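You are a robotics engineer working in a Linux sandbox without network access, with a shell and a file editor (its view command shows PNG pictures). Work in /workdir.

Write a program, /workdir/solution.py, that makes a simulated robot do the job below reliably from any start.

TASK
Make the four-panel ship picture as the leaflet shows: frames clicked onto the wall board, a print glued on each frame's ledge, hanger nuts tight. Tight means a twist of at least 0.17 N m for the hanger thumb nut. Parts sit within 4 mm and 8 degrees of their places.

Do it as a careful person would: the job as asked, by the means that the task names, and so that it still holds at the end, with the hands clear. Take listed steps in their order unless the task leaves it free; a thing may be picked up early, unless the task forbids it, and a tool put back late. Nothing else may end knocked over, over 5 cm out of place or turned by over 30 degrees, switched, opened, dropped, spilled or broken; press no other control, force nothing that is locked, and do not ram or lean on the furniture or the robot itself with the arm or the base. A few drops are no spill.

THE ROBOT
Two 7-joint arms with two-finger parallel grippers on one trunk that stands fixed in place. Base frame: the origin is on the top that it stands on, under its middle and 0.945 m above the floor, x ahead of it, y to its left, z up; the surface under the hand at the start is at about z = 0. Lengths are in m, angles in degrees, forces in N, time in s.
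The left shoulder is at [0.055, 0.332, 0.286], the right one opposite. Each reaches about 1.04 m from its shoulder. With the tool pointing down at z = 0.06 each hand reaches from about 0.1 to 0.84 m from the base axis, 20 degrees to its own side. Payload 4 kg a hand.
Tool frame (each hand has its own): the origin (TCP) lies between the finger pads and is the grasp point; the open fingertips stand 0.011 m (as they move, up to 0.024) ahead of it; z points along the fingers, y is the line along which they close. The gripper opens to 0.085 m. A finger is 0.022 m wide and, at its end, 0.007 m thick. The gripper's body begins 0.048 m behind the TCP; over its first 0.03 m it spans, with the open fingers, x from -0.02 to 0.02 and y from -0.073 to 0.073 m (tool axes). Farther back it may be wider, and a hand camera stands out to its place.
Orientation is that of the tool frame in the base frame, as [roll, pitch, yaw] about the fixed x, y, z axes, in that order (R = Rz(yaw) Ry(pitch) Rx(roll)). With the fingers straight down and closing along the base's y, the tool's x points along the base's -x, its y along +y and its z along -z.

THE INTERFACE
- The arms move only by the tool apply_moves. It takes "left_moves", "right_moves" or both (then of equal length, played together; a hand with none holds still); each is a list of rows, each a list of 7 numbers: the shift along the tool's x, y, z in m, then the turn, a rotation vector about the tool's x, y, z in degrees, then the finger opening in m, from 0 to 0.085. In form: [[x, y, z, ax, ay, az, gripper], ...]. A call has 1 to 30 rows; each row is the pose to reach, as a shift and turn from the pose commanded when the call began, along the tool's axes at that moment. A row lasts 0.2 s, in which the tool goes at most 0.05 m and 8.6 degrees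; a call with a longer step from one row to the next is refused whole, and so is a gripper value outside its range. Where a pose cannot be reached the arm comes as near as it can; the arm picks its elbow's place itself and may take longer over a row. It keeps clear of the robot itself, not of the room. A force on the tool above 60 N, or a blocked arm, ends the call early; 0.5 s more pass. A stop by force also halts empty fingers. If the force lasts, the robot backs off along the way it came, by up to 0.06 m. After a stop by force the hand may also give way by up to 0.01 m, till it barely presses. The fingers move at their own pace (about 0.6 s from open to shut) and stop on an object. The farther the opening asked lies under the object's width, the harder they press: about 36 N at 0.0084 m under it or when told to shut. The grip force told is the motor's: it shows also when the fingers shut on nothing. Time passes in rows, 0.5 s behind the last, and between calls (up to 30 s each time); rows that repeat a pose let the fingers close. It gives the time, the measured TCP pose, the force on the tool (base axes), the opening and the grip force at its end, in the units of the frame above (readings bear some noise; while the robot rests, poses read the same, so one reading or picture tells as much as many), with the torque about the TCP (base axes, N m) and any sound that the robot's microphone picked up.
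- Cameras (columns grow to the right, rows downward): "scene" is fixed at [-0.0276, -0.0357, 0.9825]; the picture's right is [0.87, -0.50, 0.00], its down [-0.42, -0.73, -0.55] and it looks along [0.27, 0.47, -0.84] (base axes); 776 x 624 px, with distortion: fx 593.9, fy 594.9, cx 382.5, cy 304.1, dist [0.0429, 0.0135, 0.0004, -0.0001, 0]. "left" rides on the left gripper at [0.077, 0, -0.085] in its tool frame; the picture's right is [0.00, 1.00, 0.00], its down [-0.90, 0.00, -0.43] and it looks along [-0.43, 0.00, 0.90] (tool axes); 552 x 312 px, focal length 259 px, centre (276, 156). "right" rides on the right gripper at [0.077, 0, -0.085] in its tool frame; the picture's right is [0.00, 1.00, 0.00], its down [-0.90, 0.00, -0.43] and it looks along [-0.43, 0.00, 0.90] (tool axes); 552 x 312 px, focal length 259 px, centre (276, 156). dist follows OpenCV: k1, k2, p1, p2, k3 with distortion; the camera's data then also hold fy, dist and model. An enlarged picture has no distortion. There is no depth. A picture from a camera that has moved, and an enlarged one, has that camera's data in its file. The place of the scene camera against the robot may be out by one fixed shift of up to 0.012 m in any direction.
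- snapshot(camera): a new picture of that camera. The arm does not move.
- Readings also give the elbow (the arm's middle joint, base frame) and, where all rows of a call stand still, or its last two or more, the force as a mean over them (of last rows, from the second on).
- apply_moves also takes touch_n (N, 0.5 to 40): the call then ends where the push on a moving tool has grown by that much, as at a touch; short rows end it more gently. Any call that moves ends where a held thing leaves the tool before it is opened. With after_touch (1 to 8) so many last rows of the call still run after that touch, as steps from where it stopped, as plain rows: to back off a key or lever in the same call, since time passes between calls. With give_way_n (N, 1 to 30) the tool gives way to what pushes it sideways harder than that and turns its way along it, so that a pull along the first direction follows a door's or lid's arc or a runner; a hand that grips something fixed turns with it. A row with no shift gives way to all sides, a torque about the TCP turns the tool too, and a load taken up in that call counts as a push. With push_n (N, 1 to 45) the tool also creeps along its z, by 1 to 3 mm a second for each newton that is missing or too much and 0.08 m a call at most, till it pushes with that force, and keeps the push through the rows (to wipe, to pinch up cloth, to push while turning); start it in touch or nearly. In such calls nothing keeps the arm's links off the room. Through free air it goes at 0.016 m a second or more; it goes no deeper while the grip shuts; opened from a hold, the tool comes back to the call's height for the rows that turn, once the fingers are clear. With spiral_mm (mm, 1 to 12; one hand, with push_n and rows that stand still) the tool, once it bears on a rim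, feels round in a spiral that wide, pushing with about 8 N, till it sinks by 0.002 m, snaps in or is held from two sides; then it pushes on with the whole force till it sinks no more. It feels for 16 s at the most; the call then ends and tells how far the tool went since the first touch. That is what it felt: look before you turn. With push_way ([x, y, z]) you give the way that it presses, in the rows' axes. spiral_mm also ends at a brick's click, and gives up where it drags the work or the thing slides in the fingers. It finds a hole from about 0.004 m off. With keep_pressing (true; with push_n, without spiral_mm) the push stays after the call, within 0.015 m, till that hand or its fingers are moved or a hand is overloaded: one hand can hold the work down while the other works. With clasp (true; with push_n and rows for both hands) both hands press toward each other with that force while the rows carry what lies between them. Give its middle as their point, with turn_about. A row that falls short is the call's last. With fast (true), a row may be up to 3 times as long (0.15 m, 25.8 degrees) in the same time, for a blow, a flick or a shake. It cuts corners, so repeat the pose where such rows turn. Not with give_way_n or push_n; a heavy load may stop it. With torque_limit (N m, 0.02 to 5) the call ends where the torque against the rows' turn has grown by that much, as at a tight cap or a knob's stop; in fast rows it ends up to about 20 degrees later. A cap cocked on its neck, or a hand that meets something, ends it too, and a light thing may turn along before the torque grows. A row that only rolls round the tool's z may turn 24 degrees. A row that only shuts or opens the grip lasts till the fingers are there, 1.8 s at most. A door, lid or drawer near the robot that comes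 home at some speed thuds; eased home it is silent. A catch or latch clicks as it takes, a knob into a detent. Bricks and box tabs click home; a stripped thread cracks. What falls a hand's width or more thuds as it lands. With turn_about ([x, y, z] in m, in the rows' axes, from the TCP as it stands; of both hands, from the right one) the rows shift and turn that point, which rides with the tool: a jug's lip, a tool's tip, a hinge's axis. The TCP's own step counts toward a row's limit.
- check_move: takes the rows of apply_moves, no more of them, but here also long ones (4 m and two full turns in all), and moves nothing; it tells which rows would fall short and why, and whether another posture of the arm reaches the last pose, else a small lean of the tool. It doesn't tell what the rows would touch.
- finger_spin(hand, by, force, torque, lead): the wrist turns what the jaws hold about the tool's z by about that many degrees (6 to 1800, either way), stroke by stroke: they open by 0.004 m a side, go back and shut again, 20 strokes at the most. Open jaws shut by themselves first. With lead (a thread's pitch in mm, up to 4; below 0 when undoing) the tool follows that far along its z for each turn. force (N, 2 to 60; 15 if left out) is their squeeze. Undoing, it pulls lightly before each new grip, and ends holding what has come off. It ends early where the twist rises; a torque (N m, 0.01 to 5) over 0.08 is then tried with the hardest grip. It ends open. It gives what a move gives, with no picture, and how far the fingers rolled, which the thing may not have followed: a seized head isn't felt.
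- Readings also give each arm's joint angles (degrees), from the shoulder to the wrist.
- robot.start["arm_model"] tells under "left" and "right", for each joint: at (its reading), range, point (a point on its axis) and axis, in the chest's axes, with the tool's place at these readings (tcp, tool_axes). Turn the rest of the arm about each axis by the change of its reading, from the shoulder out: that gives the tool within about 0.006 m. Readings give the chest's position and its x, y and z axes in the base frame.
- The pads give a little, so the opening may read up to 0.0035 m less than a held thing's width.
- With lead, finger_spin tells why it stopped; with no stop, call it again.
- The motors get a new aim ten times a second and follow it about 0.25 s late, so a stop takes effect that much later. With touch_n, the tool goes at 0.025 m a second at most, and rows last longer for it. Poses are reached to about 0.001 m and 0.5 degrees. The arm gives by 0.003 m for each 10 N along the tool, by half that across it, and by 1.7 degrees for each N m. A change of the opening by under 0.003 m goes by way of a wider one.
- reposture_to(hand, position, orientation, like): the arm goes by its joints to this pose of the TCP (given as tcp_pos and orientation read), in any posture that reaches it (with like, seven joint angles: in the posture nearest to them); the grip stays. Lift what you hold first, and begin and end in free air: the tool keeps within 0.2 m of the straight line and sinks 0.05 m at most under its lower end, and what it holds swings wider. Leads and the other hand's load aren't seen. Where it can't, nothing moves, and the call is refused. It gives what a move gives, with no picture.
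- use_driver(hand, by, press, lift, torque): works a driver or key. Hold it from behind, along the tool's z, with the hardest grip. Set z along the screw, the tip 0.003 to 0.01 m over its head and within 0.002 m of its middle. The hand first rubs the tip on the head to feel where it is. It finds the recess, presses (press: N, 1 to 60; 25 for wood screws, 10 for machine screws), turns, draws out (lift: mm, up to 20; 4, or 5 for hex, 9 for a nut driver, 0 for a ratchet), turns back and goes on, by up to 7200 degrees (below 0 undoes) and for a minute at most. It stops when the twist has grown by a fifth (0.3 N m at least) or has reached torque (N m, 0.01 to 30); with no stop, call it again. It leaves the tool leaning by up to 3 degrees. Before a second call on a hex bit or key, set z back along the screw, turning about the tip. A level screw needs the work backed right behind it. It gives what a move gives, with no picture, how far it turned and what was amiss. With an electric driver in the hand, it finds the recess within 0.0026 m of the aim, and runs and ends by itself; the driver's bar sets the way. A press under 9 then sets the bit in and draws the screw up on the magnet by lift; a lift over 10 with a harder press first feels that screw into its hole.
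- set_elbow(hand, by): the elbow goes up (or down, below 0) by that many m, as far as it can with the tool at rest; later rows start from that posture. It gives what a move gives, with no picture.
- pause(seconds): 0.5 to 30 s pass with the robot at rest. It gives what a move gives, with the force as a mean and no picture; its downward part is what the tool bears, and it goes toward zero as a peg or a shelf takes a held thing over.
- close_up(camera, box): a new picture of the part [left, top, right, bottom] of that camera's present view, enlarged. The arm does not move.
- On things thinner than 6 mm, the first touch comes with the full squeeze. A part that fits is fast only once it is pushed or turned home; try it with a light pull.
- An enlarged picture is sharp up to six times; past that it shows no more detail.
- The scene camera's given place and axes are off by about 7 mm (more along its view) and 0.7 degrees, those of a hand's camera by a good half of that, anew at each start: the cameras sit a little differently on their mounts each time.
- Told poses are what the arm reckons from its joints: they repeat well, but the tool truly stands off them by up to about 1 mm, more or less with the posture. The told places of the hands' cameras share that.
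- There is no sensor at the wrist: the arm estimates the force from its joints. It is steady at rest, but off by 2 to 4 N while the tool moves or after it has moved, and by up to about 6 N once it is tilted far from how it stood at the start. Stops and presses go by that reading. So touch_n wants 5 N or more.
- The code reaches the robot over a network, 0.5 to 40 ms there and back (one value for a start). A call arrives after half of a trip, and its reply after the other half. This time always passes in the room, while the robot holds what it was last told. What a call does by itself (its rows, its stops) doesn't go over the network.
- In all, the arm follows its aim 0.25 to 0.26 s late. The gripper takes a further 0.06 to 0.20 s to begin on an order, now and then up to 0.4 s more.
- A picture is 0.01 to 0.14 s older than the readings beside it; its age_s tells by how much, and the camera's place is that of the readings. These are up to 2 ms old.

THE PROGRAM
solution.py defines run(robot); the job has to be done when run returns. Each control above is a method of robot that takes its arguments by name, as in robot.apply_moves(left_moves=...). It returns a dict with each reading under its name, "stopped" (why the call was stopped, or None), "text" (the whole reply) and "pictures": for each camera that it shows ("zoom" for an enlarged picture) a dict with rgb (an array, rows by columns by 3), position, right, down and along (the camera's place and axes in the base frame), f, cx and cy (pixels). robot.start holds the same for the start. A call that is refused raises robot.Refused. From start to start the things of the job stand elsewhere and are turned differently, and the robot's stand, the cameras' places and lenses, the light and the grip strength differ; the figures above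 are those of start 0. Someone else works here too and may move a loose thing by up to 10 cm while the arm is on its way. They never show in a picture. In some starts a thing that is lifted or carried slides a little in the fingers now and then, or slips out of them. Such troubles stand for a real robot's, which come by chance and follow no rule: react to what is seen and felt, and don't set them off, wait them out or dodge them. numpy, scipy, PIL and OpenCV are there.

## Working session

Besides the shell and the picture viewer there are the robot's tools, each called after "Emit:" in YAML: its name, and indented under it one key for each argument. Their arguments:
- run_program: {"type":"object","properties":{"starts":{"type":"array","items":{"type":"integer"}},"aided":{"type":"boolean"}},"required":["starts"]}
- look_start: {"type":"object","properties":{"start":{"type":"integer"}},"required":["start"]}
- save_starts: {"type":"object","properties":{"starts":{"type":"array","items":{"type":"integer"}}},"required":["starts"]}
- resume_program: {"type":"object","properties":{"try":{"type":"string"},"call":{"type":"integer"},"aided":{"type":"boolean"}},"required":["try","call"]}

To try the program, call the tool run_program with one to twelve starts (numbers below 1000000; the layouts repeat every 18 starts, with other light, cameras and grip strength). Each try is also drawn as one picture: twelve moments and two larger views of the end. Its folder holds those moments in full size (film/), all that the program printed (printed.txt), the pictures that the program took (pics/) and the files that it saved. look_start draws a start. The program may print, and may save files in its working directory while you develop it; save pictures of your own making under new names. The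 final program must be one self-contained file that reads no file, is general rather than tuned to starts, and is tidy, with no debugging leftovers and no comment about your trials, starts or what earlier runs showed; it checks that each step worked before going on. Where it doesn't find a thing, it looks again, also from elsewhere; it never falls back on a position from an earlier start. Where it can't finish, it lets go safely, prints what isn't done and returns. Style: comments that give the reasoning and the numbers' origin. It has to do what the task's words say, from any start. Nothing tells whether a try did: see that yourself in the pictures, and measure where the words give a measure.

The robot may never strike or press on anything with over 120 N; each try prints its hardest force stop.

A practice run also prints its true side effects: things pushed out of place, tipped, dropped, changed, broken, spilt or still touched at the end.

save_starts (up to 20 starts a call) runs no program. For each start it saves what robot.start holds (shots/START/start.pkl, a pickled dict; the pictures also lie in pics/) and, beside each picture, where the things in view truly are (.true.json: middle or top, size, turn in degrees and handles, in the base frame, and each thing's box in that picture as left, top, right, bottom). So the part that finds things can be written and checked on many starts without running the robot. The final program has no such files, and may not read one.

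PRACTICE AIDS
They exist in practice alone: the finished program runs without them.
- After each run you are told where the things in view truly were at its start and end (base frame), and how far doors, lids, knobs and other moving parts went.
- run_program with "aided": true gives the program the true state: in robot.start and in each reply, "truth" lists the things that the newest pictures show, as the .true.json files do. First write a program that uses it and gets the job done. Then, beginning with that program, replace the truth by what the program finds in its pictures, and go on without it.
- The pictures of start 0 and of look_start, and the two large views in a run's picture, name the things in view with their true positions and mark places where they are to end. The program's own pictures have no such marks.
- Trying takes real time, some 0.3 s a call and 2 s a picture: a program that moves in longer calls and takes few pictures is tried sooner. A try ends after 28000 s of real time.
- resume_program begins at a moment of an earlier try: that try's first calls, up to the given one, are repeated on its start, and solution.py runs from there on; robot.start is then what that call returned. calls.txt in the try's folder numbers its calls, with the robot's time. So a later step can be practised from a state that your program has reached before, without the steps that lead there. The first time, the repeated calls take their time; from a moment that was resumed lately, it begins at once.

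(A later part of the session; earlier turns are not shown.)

```bash
cd /workdir; cat src/50_scout.py src/60_move.py
```

```text
# ---------------------------------------------------------------- finding things

SIGHT = shift(0.077, 0, -0.085) @ turn("y", -15.5)  # a line of sight that passes well over the fingertips
SUPPORTS = np.array([0, 0.01, 0.014, 0.018, 0.036])  # bench, hanger rest, board, print rest, frames on the board
SURE = 0.55  # share of its edges by which a thing counts as seen; wrong fits stay under a half
PRINTS = ["rock print", "bow print", "stern print", "wave print"]  # the leaflet's row, studs on top


class Scout:
    """Keeps the room's picture of the bench true, by the hand cameras."""

    def __init__(self, room):
        self.room = room
        self.middle = 0.0  # of the job, along the bench
        self.sheet = []  # the leaflet, once it is seen: it hides things and shows pictures of others
        self.extent = []  # where the job's things were first seen
        self.tints = {arm: [] for arm in room.arms}

    def look(self, point, distance, arms=None, bearings=None, lean=0):
        """Takes a camera to where it sees the point from about that far; gives its arm and bearing."""
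        bearings = range(0, 360, 30) if bearings is None else bearings
        choices = list(itertools.product((distance, 0.7 * distance + 0.11), bearings, range(-30, 31, 15)))
        sights = np.array([shift(*point) @ turn("z", b) @ turn("y", t) @ shift(z=d) for d, b, t in choices])
        line = point + np.linspace(0.3, 1, 8)[:, None, None] * (sights[:, :3, 3] - point)
        tall = [t for t in self.room.things if gap(t.pose, shift(*point)) < 0.02]
        hidden = (self.room.distance(line, tall) < 0.005).any(0) & (self.room.leaflet is not None)
        extra = [5 * (d != distance) + 0.4 * abs(t - lean) for d, _, t in choices] + 30 * hidden
        options = []
        for arm in arms or self.room.arms:
            cost, joints = arm.postures((sights @ DOWN @ inverse(SIGHT))[:, None], arm.opening, arm.load, [arm.other])
            cost += extra + arm.other.cost_of_parking
            options.append((cost.min(), arm, joints[cost.argmin()], choices[cost.argmin()][1]))
        cost, arm, joints, bearing = min(options, key=lambda option: option[0])
        if not np.isfinite(cost):
            raise Trouble("no camera gets a view of (%.2f, %.2f)" % (point[0], point[1]))
        arm.other.park()
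        arm.travel(joints)
        return arm, bearing

    def overview(self, x, y, arms=None, bearings=(90, 270)):
        """A wide view in a list, or none if the place is out of reach. Its long side runs across the bench."""
        try:
            arm, _ = self.look(np.array([x, y, 0]), 0.5, arms, bearings)
        except Trouble:
            return []
        view = arm.picture()
        self.tints[arm].append(view.bench_colour())
        arm.tint = np.median(self.tints[arm], 0)
        return [view]

    def sweep(self, x, offsets):
        return [view for offset in offsets for view in self.overview(x, self.middle + offset)]

    def find(self, kind, views, masks, count):
        """The things of a kind that the views show most clearly, none of them in or behind the masks."""
        seen, found = [], []
        for view in views:
            for contrast, pose in view.candidates(kind, masks + self.sheet)[:count + 2]:
                try:
                    _, pose, share = view.match(kind, pose, 0.004, SLIDING)
                except Trouble:
                    continue
                if contrast * share > 0.3:
                    seen.append((contrast * share, view, pose))
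        for _, view, pose in sorted(seen, key=lambda s: -s[0]):
            same = [t for t in found if to_box(pose[:3, 3], t.pose, 1.6 * t.size) <= 0]
            if not same:
                found.append(Thing(kind, pose))
                found[-1].identify(view)
            elif gap(same[0].pose, pose) < 0.01:
                same[0].identify(view)
        return found[:count]

    def find_leaflet(self, views, board):
        """The leaflet stands behind the board. Its foot gives the distance, its sides the rest."""
        strips = [(contrast, view, pose) for view in views for contrast, pose in view.candidates(LEAFLET_FOOT, [board])
                  if 0.05 < pose[0, 3] - board.pose[0, 3] < 0.3 and abs(pose[1, 3] - board.pose[1, 3]) < 0.12
                  and abs(wrap(yaw_of(pose), 180)) < 15]
        fits = []
        for _, view, pose in sorted(strips, key=lambda strip: -strip[0])[:3]:
            foot = flat(pose[0, 3] - 0.015, pose[1, 3], 0, wrap(yaw_of(pose), 180))
            fits.append(view.match(LEAFLET, foot @ LEAN, 0.06, np.array([0, 0.05, 0, 0, 0, 0])))
        if fits:
            self.sheet = [Thing(LEAFLET, max(fits, key=lambda fit: fit[2])[1])]
            self.room.leaflet = self.sheet[0].pose @ inverse(LEAN)

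    def take_stock(self, views):
        """Lists all things anew, the large ones first: the smaller are not looked for in these."""
        things = self.find(BOARD, views, [], 1)
        if not things:
            raise Trouble("the wall board is not to be seen")
        self.find_leaflet(views, things[0])
        for kind, count in ((PRINT, 4), (FRAME, 4), (BOTTLE, 1), (HANGER, 2), (NUT, 2)):
            things += self.find(kind, views, things, count)
        things += [Thing(PRINT_REST, t.pose @ shift(z=-0.0165)) for t in things if t.kind is PRINT]
        things += self.find(HANGER_REST, views, [t for t in things if t.kind is not HANGER], 1)
        self.room.things = things

    def calibrate(self, arm):
        """Finds how the camera truly sits, from views of the large things from near and far, all round."""
        large = [t for t in self.room.things if t.kind in (BOARD, PRINT, FRAME)]
        target = min(large, key=lambda t: norm(t.pose[:3, 3] - arm.chain.foot) - 0.25 * (t.kind is BOARD))
        views, used = self.overview(*target.pose[:2, 3], [arm], None), []
        for distance, lean in ((0.3, -15), (0.2, 0), (0.26, 15), (0.2, -15)):
            fresh = [b for b in range(0, 360, 30) if all(abs(wrap(b - u)) > 50 for u in used)]
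            try:
                used.append(self.look(target.pose[:3, 3], distance, [arm], fresh, lean)[1])
                views.append(arm.picture())
            except Trouble:
                continue
        self.fit_mount(arm, views, large)
        return views[:1]

    @staticmethod
    def fit_mount(arm, views, large):
        for reach in (0.016, 0.006, 0.003):
            groups = []
            for thing in large:
                shown = [v for v in views if len(v.edges(thing.kind, thing.pose, ())[0]) > 70]
                fits = [v.match(thing.kind, thing.pose, reach) for v in shown]
                matches = [match for match, _, share in fits if share > SURE]
                if len(matches) > 1:
                    groups.append((thing, matches))
            if not any(len(matches) > 2 for _, matches in groups):
                raise Trouble("the %s camera could not be calibrated" % arm.side)
            # Unknown are the mount, off by some 5 mm and half a degree, and the things, which lie level.
            spread = np.array([[0.005] * 3 + [0.6] * 3] + [[0.01, 0.01, 0.0007, 0.1, 0.1, 5]] * len(groups))

            def errors(steps):
                mount, *moves = (nudge(step) for step in steps.reshape(-1, 6) * spread)
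                return np.concatenate([steps] + [match.errors(thing.pose @ move, mount)
                                                 for (thing, matches), move in zip(groups, moves) for match in matches])

            steps = least_squares(errors, np.zeros(spread.size), method="lm").x.reshape(-1, 6) * spread
            arm.mount = nudge(steps[0])
            for (thing, _), step in zip(groups, steps[1:]):
                thing.pose = thing.pose @ nudge(step * (SLIDING > 0))

    def survey(self, scene):
        """Looks the bench over. The scene camera is aimed at the job, which tells where to begin."""
        self.middle = (scene["position"] - scene["along"] * scene["position"][2] / scene["along"][2])[1]
        views = []
        for offset in (0, -0.3, 0.3):
            views += self.overview(0.27, self.middle + offset)
            boards = self.find(BOARD, views, [], 1)
            if boards:
                self.middle = boards[0].pose[1, 3]
                break
        views += self.sweep(0.27, (0.22, 0.44, -0.22, -0.44))
        self.take_stock(views)
        for arm in sorted(self.room.arms, key=lambda arm: -np.abs(arm.joints - arm.home).max()):
            views += self.calibrate(arm)
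        self.take_stock(views)
        self.extent = [thing.pose for thing in self.room.things]

    @staticmethod
    def settle(thing, matches, pose):
        """A thing that seems nearly level and at the height of a support lies on it; sight is less exact."""
        heights = SUPPORTS + thing.size[2] / 2
        height = heights[np.abs(heights - pose[2, 3]).argmin()]
        if tilt_of(pose) < (3.5 if thing.kind.radius > 0.05 else 6 if len(matches) > 1 else 9) and abs(height - pose[2, 3]) < 0.003:
            return adjust(matches, flat(*pose[:2, 3], height, yaw_of(pose)), SLIDING)
        return pose

    def inspect(self, thing):
        """Whether a close look finds the thing near its last place, at any height; takes its pose if so."""
        kind, around = thing.kind, self.room.over(thing)
        arm, _ = self.look(thing.pose[:3, 3], max(0.2, 1.9 * kind.radius))
        view = arm.picture(kind, thing.pose)
        way, fits = view.eye - thing.pose[:3, 3], []
        for foot in (thing.foot, 0, 0.015, 0.036):
            for half_turn in (0, 180) if kind is HANGER else (0,):
                guess = shift(*way * (foot - thing.foot) / way[2]) @ thing.pose @ turn("z", half_turn)
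                try:
                    fits.append(view.match(kind, view.match(kind, guess, 0.01, LOOSE, around)[1], 0.002, LOOSE, around))
                except Trouble:
                    continue
            if any(share > 0.8 for _, _, share in fits):
                break
        match, pose, share = max(fits, key=lambda fit: fit[2], default=(None, None, 0))
        if share < SURE or not -0.005 < pose[2, 3] - thing.size[2] / 2 < 0.05:
            return False
        thing.pose, thing.doubtful = self.settle(thing, [match], pose), False
        thing.identify(view)
        return True

    def seek(self, thing):
        """Makes sure of a thing's place. One that is not there is looked for nearby, then all over."""
        if thing.pose is not None and self.inspect(thing):
            return
        self.room.things = [t for t in self.room.things if t is not thing]
        # It may have come to lie on other things; only those that look like it are masked.
        masks = [t for t in self.room.things if t.kind.colour is thing.kind.colour]
        places = [] if thing.pose is None else [(*thing.pose[:2, 3], bearings) for bearings in (None, (0, 180))]
        places += [(x, self.middle + y, (90, 270)) for x in (0.36, 0.17) for y in (0.55, 0.33, 0.11, -0.11, -0.33, -0.55)]
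        for x, y, bearings in places:
            for found in self.find(thing.kind, self.overview(x, y, None, bearings), masks, 2):
                thing.pose, thing.motifs = found.pose, found.motifs
                self.room.things.append(thing)
                if self.inspect(thing):
                    return
                self.room.things.remove(thing)
        thing.pose = None
        raise Trouble("the %s is not to be found" % thing.name)


# ---------------------------------------------------------------- taking things and putting them down

# width is the thing's, wide the opening before, shut the one asked for: the pads press with 4 N for each
# mm of the difference. poses are the tool's choices in the thing's frame. Only a final grip can mount it.
Grip = namedtuple("Grip", "width wide shut poses costs final")
Plan = namedtuple("Plan", "cost arm grip pose joints", defaults=(np.inf, None, None, None, None))
TILT_COST = 0.02  # for each degree squared; a plain move across the bench costs about 10
REGRIP_COST = 25


def pinch(kind, widths, tips, bearings, spots, most_tilt, final=True, cost=0):
    """Grips from above, with the fingertips that high over the thing's underside.

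    Close to the arm's foot and far from it the hand has to tilt about the line that it closes along.
    Then the lower corners of its 22 mm wide fingertips take that height, and move toward the spot.
    """
    poses, costs = [], []
    for bearing, spot, tilt in itertools.product(bearings, spots, range(-most_tilt, most_tilt + 1, 12)):
        lean = np.sin(np.radians(tilt))
        poses.append(shift(0, spot, tips - kind.size[2] / 2) @ turn("z", bearing)
                     @ shift(-0.016 * lean, 0, 0.011 * abs(lean)) @ turn("y", tilt) @ shift(z=tip_ahead(widths[0])) @ DOWN)
        costs.append(cost + TILT_COST * tilt ** 2 + 200 * abs(spot) * final)
    return Grip(*widths, np.array(poses), np.array(costs), final)


ACROSS, ALONG = (90, 270), (0, 180)
SIDE = shift(z=-0.0025) @ turn("y", 60) @ DOWN  # the bottle's body, with the wrist well over the bench
GRIPS = {
    # Frames take the hardest grip, which clicks them home; a far one is first drawn near by an end wall.
    FRAME: [pinch(FRAME, (0.073, 0.082, 0.0), 0.011, ACROSS, (0, 0.02, -0.02), 36),
            pinch(FRAME, (0.014, 0.04, 0.0), 0.004, ALONG, (0.067, -0.067), 24, False)],
    # Prints and hangers are thin: the fingertips go nearly to their undersides, or past them on the print rest.
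    PRINT: [pinch(PRINT, (0.058, 0.07, 0.054), -0.007, ACROSS, (0, 0.025, -0.025), 24),
            pinch(PRINT, (0.058, 0.07, 0.054), 0.0004, ACROSS, (0, 0.025, -0.025), 36, cost=15)],
    HANGER: [pinch(HANGER, (0.022, 0.036, 0.016), 0.0004, ACROSS, (0, 0.01, -0.01), 48),
             pinch(HANGER, (0.052, 0.066, 0.046), 0.0004, ALONG, (0,), 48, False)],
    NUT: [pinch(NUT, (0.0243, 0.038, 0.018), 0.003, range(15, 360, 30), (0,), 48)],
    BOTTLE: [Grip(0.038, 0.07, 0.0325, turn("z", range(0, 360, 15)) @ SIDE, np.zeros(24), True)],
}


class Mover:
    """Takes things up, carries them and puts them down, with whichever arm does it best."""

    def __init__(self, robot):
        self.room = Room()
        self.arms = [Arm(robot, side, self.room) for side in ("left", "right")]
        self.scout = Scout(self.room)
        self.fitted = {}  # the parts that are on the board, and their poses in its frame

    def choose(self, kind, name=None):
        """The loose thing of that kind and name that lies nearest to the job's middle."""
        def loose(name=None):
            return [t for t in self.room.things if t.kind is kind and t not in self.fitted and name in (None, t.name)]

        for thing in loose():
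            if thing.doubtful or not loose(name):
                self.scout.seek(thing)
        if not loose(name):
            self.scout.seek(Thing(kind, None))
        if not loose(name):
            raise Trouble("the %s is not to be found" % name)
        return min(loose(name), key=lambda t: gap(t.pose, shift(0.25, self.scout.middle)))

    def landings(self, arm, thing, grip, pose, targets):
        """Costs, and joints over each target, for a thing that is held with the tool at that pose in its frame."""
        tools = np.asarray(targets) @ pose
        skip = self.room.under(thing, targets[0]) + list(self.fitted) + [arm.other]
        return arm.postures(np.stack([LIFT @ tools, tools, tools @ BACK], 1), grip.wide, skip=skip)

    def plan(self, thing, pose, targets, final=True, arms=None):
        """The cheapest way to take the thing from that pose to one of the targets."""
        options, best = [], Plan()
        for arm, grip in itertools.product(arms or self.arms, GRIPS[thing.kind]):
            if grip.final or not final:
                tools, under = pose @ grip.poses, self.room.under(thing, pose)
                costs, joints = arm.postures(np.stack([tools @ BACK, tools, LIFT @ tools], 1), grip.wide,
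                                             skip=under + [arm.other])
                costs += grip.costs + arm.other.cost_of_parking
                tips = fingertips(tools, grip.wide, grip.width)
                room = [tips[..., 2]] + [to_box(tips, t.pose, t.size) for t in under if t is not thing]
                costs[np.min(room, (0, 2)) < -0.0015] = np.inf
                options += [Plan(cost, arm, grip, *rest) for cost, *rest in zip(costs, grip.poses, joints)]
        for option in sorted(options, key=lambda option: option.cost):
            if option.cost >= best.cost:
                break
            cost = option.cost + self.landings(option.arm, thing, option.grip, option.pose, targets)[0].min()
            best = option._replace(cost=cost) if cost < best.cost else best
        return best

    def spots(self, thing, *near):
        """Free places on the bench, each with the poses that the thing can have there; nearest first.

        They lie among the job's things, since nothing is known of the bench beyond them.
        """
        others = [t for t in self.room.things if t is not thing]
        hull = cv2.convexHull(np.float32([pose[:2, 3] for pose in self.scout.extent]))
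        corners = np.c_[thing.kind.loops[0][0], np.zeros(len(thing.kind.loops[0][0]))]
        outline = np.vstack([corners + part * (np.roll(corners, 1, 0) - corners) for part in np.arange(0, 1, 0.2)])
        turns = turn("z", range(0, max(thing.kind.period, 30), 30))
        places = [shift(x, self.scout.middle + y, thing.size[2] / 2)
                  for x in np.arange(0, 0.6, 0.02) for y in np.arange(-0.6, 0.6, 0.02)]
        spots = []
        for place in sorted(places, key=lambda place: sum(gap(place, pose) for pose in near)):
            # A hand points straight down from 0.24 to 0.73 from its arm's foot.
            reach = min(gap(place, shift(*arm.chain.foot)) for arm in self.arms)
            if (0.26 < reach < 0.68 and cv2.pointPolygonTest(hull, tuple(place[:2, 3]), False) > 0
                    and all(gap(place, spot[0]) > 0.08 for spot in spots) and len(spots) < 10):
                points = np.array([carry(place @ each, np.vstack([outline, outline / 2])) for each in turns])
                free = np.min([to_box(points, t.pose, t.size) for t in others] + [self.room.distance(points, [thing])], (0, 2))
                if free.max() > 0.025:
                    spots.append(place @ turns[free > 0.02])
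        return spots

    def pick(self, thing, plan):
        """Takes the thing up as planned, after two looks on the way down."""
        arm, grip, matches = plan.arm, plan.grip, []
        if arm is None:
            raise Trouble("the %s is out of reach" % thing.name)
        thing.doubtful = True
        arm.other.park()
        arm.grip(grip.wide)
        arm.travel(plan.joints)
        for back, reach in ((BACK, 0.006),) if thing.kind is BOTTLE else ((BACK, 0.006), (shift(z=-0.03), 0.002)):
            arm.line(thing.pose @ plan.pose @ back)
            view = arm.picture(thing.kind, thing.pose)
            match, pose, share = view.match(thing.kind, thing.pose, reach, LOOSE, self.room.over(thing))
            if share < SURE:
                raise Trouble("the %s is not where it was" % thing.name)
            matches.append(match)
            thing.pose = Scout.settle(thing, matches, adjust(matches, pose, LOOSE))
            if back is BACK:
                name, pose = thing.name, thing.pose
                thing.identify(view)
                if name != thing.name or pose is not thing.pose:
                    raise Trouble("the %s looks different from near" % name)
        if arm.creep(thing.pose @ plan.pose) > 0.002:
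            raise Trouble("the fingers met something by the %s" % thing.name)
        arm.grip(grip.shut)
        if not arm.holds(grip):
            raise Trouble("the %s is not between the fingers" % thing.name)
        self.room.things.remove(thing)
        arm.held, arm.hold, thing.pose = thing, grip, inverse(arm.pose) @ thing.pose
        thing.pose[1, 3] = inverse(plan.pose)[1, 3]  # the fingers centre it
        arm.line(LIFT @ arm.aim)
        return arm

    def carry_to(self, arm, targets):
        """Takes the held thing over the handiest of the targets; gives the number of that one."""
        costs, joints = self.landings(arm, arm.held, arm.hold, inverse(arm.held.pose), targets)
        if not np.isfinite(costs.min()):
            raise Trouble("the %s cannot be brought to its place in this grip" % arm.held.name)
        arm.travel(joints[costs.argmin()])
        return costs.argmin()

    def release(self, arm, opening):
        thing, arm.held = arm.held, None
        thing.pose = arm.pose @ thing.pose
        self.room.things.append(thing)
        arm.grip(opening)

    def set_down(self, arm, targets):
        target = targets[self.carry_to(arm, targets)]
        tool = target @ inverse(arm.held.pose)
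        arm.creep(shift(z=-0.02) @ tool)
        thing = arm.held
        self.release(arm, arm.hold.wide)
        thing.pose, thing.doubtful = target, False
        arm.back_off()

    def fetch(self, thing, targets):
        """Gets the thing into a hand that can bring it to a target, by way of a free spot if that is handier."""
        plan = self.plan(thing, thing.pose, targets)
        for spot in self.spots(thing, thing.pose, targets[0]) if plan.cost > 2 * REGRIP_COST else ():
            onward = np.array([self.plan(thing, pose, targets).cost for pose in spot])
            spot = spot[onward < min(onward.min() + 10, REGRIP_COST * 2)]
            first = self.plan(thing, thing.pose, spot, False) if len(spot) else Plan()
            if first.cost + onward.min() < plan.cost:
                self.set_down(self.pick(thing, first), spot)
                plan = self.plan(thing, thing.pose, targets)
                break
        return self.pick(thing, plan)
```

```bash
cd /workdir; cat src/70_job.py; cat dev/dbg.py dev/dbg2.py
```

```text
# ---------------------------------------------------------------- the job

TRIES = 5  # for each step
# Where a part does not go home, it is offered again this far off: its chamfers catch within 1.5 mm.
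NUDGES = 0.0012 * np.array([[0, 0], [0, 0], [1, 0], [-1, 0], [0, 1], [0, -1]])
# The bottle is taken by its side, and glue comes out with the nozzle down; a second hand takes it by the foot.
FOOT_GRIP = Grip(0.038, 0.06, 0.0325, shift(z=-0.0505) @ turn("z", (90, -90)), np.zeros(2), True)
SIDE_GRIP = GRIPS[BOTTLE][0]._replace(poses=SIDE[None])
NOZZLE = 0.113  # ahead of the TCP in the foot grip
DABS = list(itertools.product((-0.0265, 0.0265), (-0.045, 0, 0.045)))  # on a frame's long ledges
TIGHT = 0.3  # N m; 0.17 is asked for, the reading is good to 0.1, and the pads slip at 0.44


def on_board(x, y, height):
    """Pose in the board's frame; height counts from the bench."""
    return shift(x, y, height - BOARD.size[2] / 2)


class Job(Mover):
    def __init__(self, robot):
        super().__init__(robot)
        self.scene = robot.start["pictures"]["scene"]
        self.board = self.gluer = self.bottle_home = None
        self.glued = set()
        self.parts = {}  # (kind, x on the board): the part fitted there

    def steps(self):
        """(what, how, ...) in the leaflet's order."""
        steps = [("look the bench over", self.survey)]
        steps += [("click on frame %d" % (i + 1), self.click_frame, x) for i, x in enumerate(SLOTS)]
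        steps += [("glue the ledges", self.glue), ("put the glue back", self.put_bottle_back)]
        for name, x in zip(PRINTS, SLOTS):
            steps += [("lay the " + name, self.lay_print, name, x), ("press the " + name, self.press_print, x)]
        steps += [("put on hanger %d" % (i + 1), self.put_hanger, x) for i, x in enumerate(STUDS)]
        for i, x in enumerate(STUDS):
            steps += [("put on nut %d" % (i + 1), self.put_nut, x), ("tighten nut %d" % (i + 1), self.tighten, x)]
        return steps

    def attempt(self, what, how, *args):
        for tried in range(TRIES):
            try:
                if tried:
                    self.recover()
                how(*args)
                return True
            except Trouble as trouble:
                print("%s: %s" % (what, trouble))
        return False

    def recover(self):
        """Empties both hands and takes them up from the work."""
        for arm in self.arms:
            arm.line(rest=3)
            if arm.held is not None and not arm.holds(arm.hold):
                thing, arm.held = arm.held, None
                thing.pose, thing.doubtful = arm.pose @ thing.pose, True
                thing.pose = flat(*thing.pose[:2, 3], thing.size[2] / 2, yaw_of(thing.pose))
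                self.room.things.append(thing)
            if arm.held is None and arm.squeeze > 3:
                arm.grip(min(arm.opening + 0.01, OPEN))
            if arm.pose[2, 3] < 0.09:
                arm.line((arm.aim @ BACK) if arm.held is None else (LIFT @ arm.aim))
        for arm in self.arms:
            if arm.held is not None and arm.held.kind is BOTTLE:
                self.put_bottle_back()
            elif arm.held is not None:
                self.set_down(arm, np.concatenate(self.spots(arm.held, arm.pose)[:3]))

    def survey(self):
        self.scout.survey(self.scene)
        self.board = self.choose(BOARD)

    # ------------------------------------------------------------ putting parts on the board

    def see_board(self, arm):
        """Whether the board shows where it is thought to be; measures it there, with the frames on it."""
        frames = [(rectangle(*FRAME.size[:2], x, SLOT_Y), 0.036, 0.014) for kind, x in self.parts if kind is FRAME]
        kind = Kind(BOARD.name, BOARD.size, loops=BOARD.loops + frames)
        _, pose, share = arm.picture().match(kind, self.board.pose, 0.005, SLIDING, self.room.over(self.board))
        if share > SURE:
            self.board.pose = pose
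            for part, place in self.fitted.items():
                part.pose = pose @ place
        return share > SURE

    def see_load(self, arm):
        """Measures how the held part sits. Its height and tilt are only believed if it has clearly slid."""
        part = arm.held
        view = arm.picture(part.kind, arm.pose @ part.pose)
        view.load, guess = [], view.tool @ part.pose
        pads = part.pose[[0, 2, 1], :3]  # it slides in the plane of the pads
        fits = [view.match(part.kind, guess, 0.003)]
        fits.append(view.match(part.kind, view.match(part.kind, guess, 0.015, plane=pads)[1], 0.003, plane=pads))
        match, pose, share = fits[0] if fits[0][2] > fits[1][2] - 0.1 else fits[1]
        if share < SURE:
            raise Trouble("the %s does not show in the fingers" % part.name)
        change = inverse(guess) @ pose
        if abs(change[2, 3]) < 0.0015 and tilt_of(change) < (2 if part.kind.radius > 0.05 else 5):
            pose = adjust([match], guess, SLIDING)
        part.pose = inverse(view.tool) @ pose

    def offer(self, part, places, floor, clear, force):
        """Brings a part to one of its places on the board, from clear above it, and pushes it down there.

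        Floor is the height of what lies under the fingers; if they meet that first, the part stays higher.
        """
        arm = self.fetch(part, self.board.pose @ places)
        place = places[self.carry_to(arm, self.board.pose @ places)]
        if not self.see_board(arm):
            self.scout.seek(self.board)
            place = places[self.carry_to(arm, self.board.pose @ places)]
        for nudge_by in NUDGES:
            self.see_board(arm)
            self.see_load(arm)
            tool = shift(*nudge_by) @ self.board.pose @ place @ inverse(part.pose)
            tool[2, 3] += max(floor - fingertips(tool, arm.hold.width)[:, 2].min(), 0)
            arm.creep(shift(z=clear) @ tool)
            arm.true_up(shift(z=clear) @ tool)
            arm.creep(shift(z=-clear - 0.006) @ arm.aim, force)
            if abs(arm.pose[2, 3] - tool[2, 3]) < 0.0028:  # a part that is caught stands 5 mm high or more
                return arm, place
            arm.line(LIFT @ tool)
        raise Trouble("the %s does not go home" % part.name)

    def leave(self, arm, place):
        """Lets go of a part that is on the board."""
        part = arm.held
        self.fitted[part] = place
        self.parts[part.kind, place[0, 3]] = part
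        self.release(arm, arm.hold.width + 0.005)  # between two frames there is no room for more
        part.pose = self.board.pose @ place
        arm.back_off()

    def click_frame(self, x):
        if (FRAME, x) in self.parts:
            return
        # The clips give way at about 10 N.
        places = on_board(x, SLOT_Y, 0.025) @ turn("z", (0, 180))
        arm, place = self.offer(self.choose(FRAME), places, 0.014, 0.012, 18)
        if "snap" not in arm.text:
            arm.line(rest=5, push_n=25, push_way=(-arm.pose[2, :3]).tolist())
        self.leave(arm, place)

    def lay_print(self, name, x):
        """The fingers come down on the frame's rim; from there the print sinks to the ledge."""
        if (PRINT, x) in self.parts:
            return
        self.leave(*self.offer(self.choose(PRINT, name), on_board(x, SLOT_Y, 0.0338)[None], 0.036, 0.008, 6))

    def feel(self, part, opening, force):
        """Sets the fingertips on a part's top and gives the arm, and how much higher that is than it should be."""
        grip = pinch(part.kind, (opening,) * 3, part.size[2], range(0, 360, 30), (0,), 48)
        tools, plans = part.pose @ grip.poses, []
        for arm in self.arms:
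            costs, joints = arm.postures(np.stack([LIFT @ tools, tools], 1), opening,
                                         skip=[self.board, *self.fitted, arm.other])
            costs += grip.costs + arm.other.cost_of_parking
            plans.append(Plan(costs.min(), arm, grip, tools[costs.argmin()], joints[costs.argmin()]))
        cost, arm, _, tool, joints = min(plans, key=lambda plan: plan.cost)
        if not np.isfinite(cost):
            raise Trouble("the %s is out of reach" % part.name)
        arm.other.park()
        arm.travel(joints)
        arm.line(shift(z=0.012) @ tool, opening)
        arm.creep(shift(z=-0.006) @ tool, force)
        return arm, arm.pose[2, 3] - tool[2, 3]

    def press_print(self, x):
        part = self.parts[PRINT, x]
        arm, high = self.feel(part, 0.036, 6)
        arm.line(rest=10, push_n=10, push_way=(-arm.pose[2, :3]).tolist())
        arm.line(LIFT @ arm.aim)
        if high > 0.002:
            raise Trouble("the %s lies %.1f mm high" % (part.name, 1000 * high))

    def put_hanger(self, x):
        """Its middle hole, 4 mm off its middle, goes over the stud, the small one over the pin."""
        if (HANGER, x) in self.parts:
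            return
        self.leave(*self.offer(self.choose(HANGER), on_board(x, STUD_Y + 0.004, 0.016)[None], 0.014, 0.022, 6))

    def put_nut(self, x):
        """It slides over the stud's tip till it meets the thread, 6 mm above the hanger."""
        if (NUT, x) in self.parts:
            return
        places = on_board(x, STUD_Y, 0.031) @ turn("z", range(0, 360, 30))
        self.leave(*self.offer(self.choose(NUT), places, 0.018, 0.012, 6))

    def tighten(self, x):
        """Runs the nut down in strokes as long as wrist and room allow, then tightens it with the hardest grip."""
        nut, grip = self.parts[NUT, x], GRIPS[NUT][0]
        self.fitted[nut] = self.fitted[nut] @ shift(z=0.025 - nut.pose[2, 3])
        nut.pose = self.board.pose @ self.fitted[nut]
        plans = []
        for arm, stroke in itertools.product(self.arms, (150, 120, 90, 60, 30)):
            tools = nut.pose @ turn("z", np.arange(0, -stroke - 1, -15)) @ grip.poses[:, None]
            costs, joints = arm.postures(np.concatenate([LIFT @ tools[:, :1], tools], 1), grip.wide,
                                         skip=[self.board, *self.fitted, arm.other])
            costs += grip.costs + arm.other.cost_of_parking + 2000 / stroke
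            plans.append((Plan(costs.min(), arm, grip, grip.poses[costs.argmin()], joints[costs.argmin()]), stroke))
        (cost, arm, _, pose, joints), stroke = min(plans, key=lambda plan: plan[0].cost)
        if not np.isfinite(cost):
            raise Trouble("no hand can turn the nut")
        arm.other.park()
        arm.grip(grip.wide)
        arm.travel(joints)
        self.see_board(arm)
        if arm.creep(nut.pose @ pose) > 0.002:
            raise Trouble("the fingers met something by the nut")

        def sweep(angles, **options):
            """Clockwise about the stud, and down with its 1 mm pitch."""
            return arm.through([nut.pose @ flat(0, 0, -angle / 360000, -angle) @ pose for angle in angles], **options)

        angles = np.linspace(0, stroke, stroke // 8 + 2)
        for _ in range(8 * 360 // stroke):  # it takes six turns
            arm.grip(grip.shut)
            if not arm.holds(grip):
                raise Trouble("the nut is not between the fingers")
            stopped = sweep(angles[1:], torque_limit=0.15)
            reached = -yaw_of(inverse(nut.pose) @ arm.aim @ inverse(pose))
            arm.grip(grip.wide)
            if sweep(np.r_[angles[angles < reached - 1][::-1], 0]):
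                raise Trouble("the fingers met something by the nut")
            if stopped:
                slack = arm.twist
                arm.grip(0.0)
                for angle in range(3, 31, 3):
                    sweep([angle])
                    if arm.twist - slack > TIGHT:
                        break
                tight = arm.twist - slack > TIGHT
                arm.grip(grip.wide)
                if tight:
                    break
                arm.line(nut.pose @ pose)
        else:
            raise Trouble("the nut does not get tight")
        arm.line(LIFT @ arm.aim)
        arm, high = self.feel(nut, 0.01, 6)
        arm.line(LIFT @ arm.aim)
        if high > 0.002:
            raise Trouble("the nut is stuck %.1f mm over the hanger" % (1000 * high))

    # ------------------------------------------------------------ gluing

    def hand_over(self, giver, grip):
        """The other hand takes the bottle in that grip, in free air between the arms; the nozzle points sideways."""
        bottle, taker, far = giver.held, giver.other, shift(z=-0.13)
        outward = np.sign(self.gluer.other.chain.foot[1])
        meetings = np.array([shift(x, y, z) @ turn("z", outward * bearing) @ turn("y", dip) @ turn("z", roll)
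                             for x, y, z, bearing, dip, roll in itertools.product(
                                 (0.3, 0.38), (-0.05, 0.05), (0.25, 0.35), (60, 90, 120), (90, 115), (140, 180, 220))])
        tools = meetings @ inverse(bottle.pose)
        costs, giving = giver.postures(np.stack([tools, tools @ far], 1), grip.wide, skip=[taker])
        plans = []
        for pose in grip.poses:
            more, taking = taker.postures(np.stack([meetings @ pose @ far, meetings @ pose], 1), grip.wide, skip=[giver])
            best = (costs + more).argmin()
            plans.append((costs[best] + more[best], pose, giving[best], taking[best]))
        cost, pose, giving, taking = min(plans, key=lambda plan: plan[0])
        if not np.isfinite(cost):
            raise Trouble("the hands find no place to meet")
        giver.travel(giving)
        taker.grip(grip.wide)
        taker.travel(taking)
        taker.line(giver.pose @ bottle.pose @ pose @ shift(z=-0.05))
        if taker.creep(giver.pose @ bottle.pose @ pose, 8) < 0.003:
            taker.grip(grip.shut)
        if not taker.holds(grip):
            taker.grip(grip.wide)
            taker.line(taker.aim @ far)
            taker.park()
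            raise Trouble("the %s hand did not get the bottle" % taker.side)
        taker.held, taker.hold, bottle.pose, giver.held = bottle, grip, inverse(pose), None
        giver.grip(giver.hold.wide)
        giver.line(giver.aim @ far)
        giver.park()

    def nozzle_plan(self, arm, x):
        """How the arm best holds the nozzle to a frame's ledges: pose is that of the tool at the frame's middle.

        The fingers centre the bottle along the line that they close along, so that should cross the ledge.
        """
        choices = list(itertools.product(range(0, 360, 45), (0, 15, -15, 30, -30)))
        poses = np.array([turn("z", b) @ turn("y", tilt) @ shift(z=NOZZLE) @ DOWN for b, tilt in choices])
        points = [on_board(x, SLOT_Y, 0.09)] + [on_board(x + u, SLOT_Y + v, 0.031) for u, v in DABS]
        costs, joints = arm.postures(self.board.pose @ points @ poses[:, None], FOOT_GRIP.width, skip=[arm.other])
        costs += [10 * abs(np.cos(np.radians(b))) + 2 * TILT_COST * tilt ** 2 for b, tilt in choices]
        return Plan(costs.min(), arm, FOOT_GRIP, poses[costs.argmin()], joints[costs.argmin()])

    def glue(self):
        bottle = self.choose(BOTTLE)
        plans = [self.plan(bottle, bottle.pose, [bottle.pose], arms=[arm.other]) for arm in self.arms]
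        costs = [plan.cost + sum(self.nozzle_plan(arm, x).cost for x in SLOTS) for arm, plan in zip(self.arms, plans)]
        if not np.isfinite(min(costs)):
            raise Trouble("the glue cannot be brought to the frames")
        arm = self.gluer = self.arms[np.argmin(costs)]
        plan = plans[np.argmin(costs)]
        bottle.pose = bottle.pose @ plan.pose @ inverse(SIDE)  # it is round: count its turn from the grip
        try:
            self.pick(bottle, plan._replace(pose=SIDE))
        finally:
            if self.bottle_home is None and arm.other.held is bottle:
                self.bottle_home = level(inverse(LIFT) @ arm.other.aim @ bottle.pose)
        self.hand_over(arm.other, FOOT_GRIP)
        for x in SLOTS:
            if x not in self.glued:
                self.dab(arm, x)
                self.glued.add(x)

    def dab(self, arm, x):
        """The nozzle leaves a dab wherever it touches; each touch also tells how far it stands out."""
        plan = self.nozzle_plan(arm, x)
        arm.travel(plan.joints)
        self.see_board(arm)
        tools = [self.board.pose @ on_board(x + u, SLOT_Y + v, 0.031) @ plan.pose for u, v in DABS]
        tools.sort(key=lambda tool: -tool[:3, 3] @ tool[:3, 0])  # toward the camera's side first
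        out = 0.0
        for tool in tools:
            arm.line(tool @ shift(z=-0.018 - out))
            if not arm.creep(tool @ shift(z=0.012), 5):
                raise Trouble("the nozzle missed the ledge")
            out = max((inverse(arm.pose) @ tool)[2, 3], 0)
            arm.line(tool @ shift(z=-0.018 - out))
        arm.line(LIFT @ (tools[-1] + tools[-2]) / 2)
        frame = self.board.pose @ on_board(x, SLOT_Y, 0.025)
        if arm.picture(FRAME, frame).dabs(frame) < 2:  # the bottle hides the others
            raise Trouble("no glue shows on the ledge")

    def put_bottle_back(self):
        if self.gluer.held is not None:
            self.hand_over(self.gluer, SIDE_GRIP)
        if self.gluer.other.held is not None:
            self.set_down(self.gluer.other, [self.bottle_home])

    def finish(self):
        try:
            self.recover()
            for arm in self.arms:
                arm.park()
        except Trouble as trouble:
            print("clearing the hands: %s" % trouble)


def run(robot):
    job = Job(robot)
    steps = job.steps()
    while steps and job.attempt(*steps[0]):
        steps.pop(0)
    job.finish()
    print("Not done: " + "; ".join(step[0] for step in steps) if steps else "The ship picture is finished.")

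# ================= development only
import builtins, time, pickle, json, os
_log=None
def log(*a):
    global _log
    if _log is None: _log=open('log.txt','w')
    builtins.print(*a,file=_log,flush=True)
np.set_printoptions(precision=4,suppress=True,linewidth=200)
class Spy:
    def __init__(s,robot): s.r=robot; s.start=robot.start; s.Refused=robot.Refused; s.n=0; s.last=robot.start; s.truth=robot.start.get('truth'); s.t0=time.time(); s.alltruth={}
    def __getattr__(s,name):
        f=getattr(s.r,name)
        def g(**kw):
            t=time.time()
            try: r=f(**kw)
            except s.Refused as e: log('   REFUSED',name,str(e)[:200]); raise
            s.n+=1; s.last=r
            if r.get('truth'):
                s.truth=r['truth']
                for u in s.truth: s.alltruth[u['name'],tuple(np.round(u['centre'][:2],2))]=u
            if name in('snapshot','close_up'): log(f'  #{s.n} {name} {kw.get("camera")}'); return r
            h=kw.get('hand') or ('right' if 'right_moves' in kw else 'left')
            o={k:v for k,v in kw.items() if k not in('hand','position','orientation','like','left_moves','right_moves')}
            rows=kw.get(h+'_moves'); what=f'{len(rows)}r{np.round(np.array(rows[-1])*[1e3,1e3,1e3,1,1,1,1e3],1).tolist()}' if rows else ''
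            if 'like' in kw: what='dq=%.0f'%np.abs(np.array(kw['like'])-r[h+'_joint angles']).max()
            extra=[l[:260] for l in r['text'].split('\n') if l and not l.startswith(('left_','right_','chest','time_s','left joints allow','right joints allow'))]
            log(f"  #{s.n} {h[0]} t={r['time_s']:.0f} {name[:6]} {what} {o or ''} p={np.round(np.array(r[h+'_tcp_pos'])*1e3,1).tolist()} f={r[h+'_ft_force']} w={r[h+'_gripper_width']*1e3:.1f} gf={r[h+'_grip_force']} q={np.round(r[h+'_joint angles']).astype(int).tolist()} {extra or ''}")
            return r
        return g
def truths(robot,name): return [t for t in robot.truth if name in t['name']]
def tr(robot,name): log('   TRUTH',[(t['name'],t['centre'],t.get('yaw'),t.get('tilt')) for t in truths(robot,name)])
def tpose(t): return flat(*t['centre'],t['yaw'])
def resumed(robot,s):
    if 'arm_model' not in robot.start:
        st=pickle.load(open(f'/workdir/shots/{s}/start.pkl','rb'))
        robot.start={**robot.pause(seconds=.5),'arm_model':st['arm_model'],'truth':robot.start.get('truth')}
def keep(arm,pic,tag):
    arm.robot.k=getattr(arm.robot,'__dict__').get('k',0)+1
    d={k:v for k,v in pic.items() if k!='rgb'}; d['png']=cv2.imencode('.png',pic['rgb'])[1]
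    pickle.dump(dict(pic=d,tool=arm.pose,opening=arm.opening,side=arm.side,truth=arm.robot.truth,tag=tag),open('k%03d_%s.pkl'%(arm.robot.k,tag),'wb'))

_picture=Arm.picture; _vn=[0]
def _pic(self,kind=None,pose=None):
    v=_picture(self,kind,pose)
    if not hasattr(v,'n'):
        r=self.robot.last; p=list(r['pictures'].values())[0]; v.n=self.robot.n
        d={k:x for k,x in p.items() if k!='rgb'}; d['png']=cv2.imencode('.png',p['rgb'])[1]
        pickle.dump(dict(pic=d,tool=self.pose,opening=self.opening,side=self.side,truth=r.get('truth'),tag='v',mount=self.mount,tint=self.tint,kind=kind and kind.name,pose=pose),open('k%04d_v.pkl'%v.n,'wb'))
    return v
Arm.picture=_pic

# ---- job debugging: logs, state for resuming
import traceback
RESUME=None
print=lambda *a: log('PRINT',*a)
KINDS=dict(BOARD=BOARD,FRAME=FRAME,PRINT=PRINT,HANGER=HANGER,NUT=NUT,BOTTLE=BOTTLE,HANGER_REST=HANGER_REST,PRINT_REST=PRINT_REST,LEAFLET=LEAFLET)
class Pk(pickle.Pickler):
    def persistent_id(s,o):
        if isinstance(o,Kind): return next(k for k,v in KINDS.items() if v is o)
        if isinstance(o,Spy): return 'robot'
        if isinstance(o,type) and o.__name__ in('Job','Arm','Room','Scout','Thing','Chain','Grip') and o is globals()[o.__name__]: return o.__name__
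class Un(pickle.Unpickler):
    def persistent_load(s,k): return s.robot if k=='robot' else KINDS.get(k) or globals()[k]
import sys,types
def _reg():
    m=sys.modules.setdefault(Job.__module__,types.ModuleType(Job.__module__))
    for k in('Job','Arm','Room','Scout','Thing','Chain','Grip'): setattr(m,k,globals()[k])
def nearest(robot,name,p):
    c=[u for u in robot.truth or [] if 'size' in u and name.split()[-1] in u['name'] and ('rest' in u['name'])==('rest' in name) and ('print' not in name or u['name']==name)]
    return min(c,key=lambda u:norm(np.array(u['centre'])-p[:3,3]),default=None)
_match=View.match
def _m(self,kind,pose,reach,*a,**k):
    r=_match(self,kind,pose,reach,*a,**k); f=sys._getframe(1).f_code.co_name
    if f not in('find','calibrate','<listcomp>','find_leaflet') or f=='<listcomp>' and sys._getframe(2).f_code.co_name!='calibrate':
        d=inverse(pose)@r[1]; s=f'    ~{f} {kind.name} n={len(r[0].points)} share={r[2]:.2f} d={np.round(d[:3,3]*1e3,1).tolist()} r={np.round(rotvec_of(d),1).tolist()}'
        u=nearest(self.arm.robot,kind.name if kind is not PRINT else ' print',r[1]) if kind is not PRINT else min([u for u in self.arm.robot.truth or [] if u['name'].endswith(' print')],key=lambda u:norm(np.array(u['centre'])-r[1][:3,3]),default=None)
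        if u: s+=f" | vs truth {np.round((r[1][:3,3]-u['centre'])*1e3,1).tolist()} yaw {wrap(yaw_of(r[1])-u['yaw'],kind.period):.1f} tilt {tilt_of(r[1]):.0f}/{u['tilt']}"
        log(s)
    return r
View.match=_m
_tu=Arm.true_up
def _t(self,pose):
    e=lambda: (np.round((self.pose-pose)[:3,3]*1e3,1).tolist(),np.round(rotvec_of(inverse(pose)@self.pose),1).tolist())
    a=e(); _tu(self,pose); log('    ~true_up',a,'->',e())
Arm.true_up=_t
_pick=Mover.pick
def _p(self,thing,plan):
    if plan.arm: log(f'    ~pick {thing.name} at {np.round(thing.pose[:3,3],3).tolist()} {plan.arm.side} cost {plan.cost:.0f} tilt {180-tilt_of(plan.pose):.0f} final {plan.grip.final}')
    return _pick(self,thing,plan)
Mover.pick=_p
_feel=Job.feel
def _f(self,*a):
    r=_feel(self,*a); log('    ~feel high %.1f'%(r[1]*1e3)); return r
Job.feel=_f
def report(job):
    robot=job.arms[0].robot; robot.snapshot(camera='scene'); b=[u for u in robot.truth or [] if u['name']=='wall board']
    if not b: return
    B=inverse(flat(*b[0]['centre'][:2],0,b[0]['yaw']))
    log('    ~on board:',[(u['name'].split()[-2][:5],*np.round(carry(B,u['centre'])*1e3).astype(int).tolist(),round(wrap(u['yaw']-b[0]['yaw'])),u['tilt']) for u in robot.truth if 'tilt' in u and u is not b[0] and (np.abs(carry(B,u['centre'])[:2])<[.185,.11]).all()])
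def run(robot):
  try:
    _reg(); spy=Spy(robot)
    if RESUME:
        u=Un(open(RESUME,'rb')); u.robot=spy; job,i,spy.n,start=u.load(); spy.start=start
    else: job,i=Job(spy),0
    steps=job.steps()
    while i<len(steps):
        Pk(open('state%02d_call%d.pkl'%(i,spy.n),'wb')).dump((job,i,spy.n,spy.start))
        log('STEP',i,steps[i][0],'call',spy.n,'t',round(spy.last.get('time_s',0)))
        if 'HOOK' in globals() and HOOK(job,i): return
        if not job.attempt(*steps[i]): log('FAILED'); break
        if i==0:
            for t in job.room.things:
                if t.kind is not PRINT_REST and spy.alltruth: log('    ~'+cmp(spy,t))
            json.dump([u for u in spy.alltruth.values() if 'yaw' in u],open('truth.json','w'))
        i+=1
    job.finish(); report(job); log('END',i,len(steps))
  except Exception: log(traceback.format_exc())
def cmp(robot,t):
    c=[u for u in robot.alltruth.values() if 'size' in u and (t.name.split()[-1] in u['name'])and('rest' in u['name'])==('rest' in t.name) and (t.kind is not PRINT or u['name']==t.name)]
    if not c: return f'{t.name} ? {t.pose[:3,3]}'
    u=min(c,key=lambda u:norm(np.array(u['centre'][:2])-t.pose[:2,3]))
    return f"{t.name}: d={np.round((t.pose[:3,3]-u['centre'])*1e3,1).tolist()} yaw {wrap(yaw_of(t.pose)-u['yaw'],360 if t.kind is PRINT else t.kind.period):.1f} tilt {tilt_of(t.pose):.0f}/{u['tilt']}"
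```

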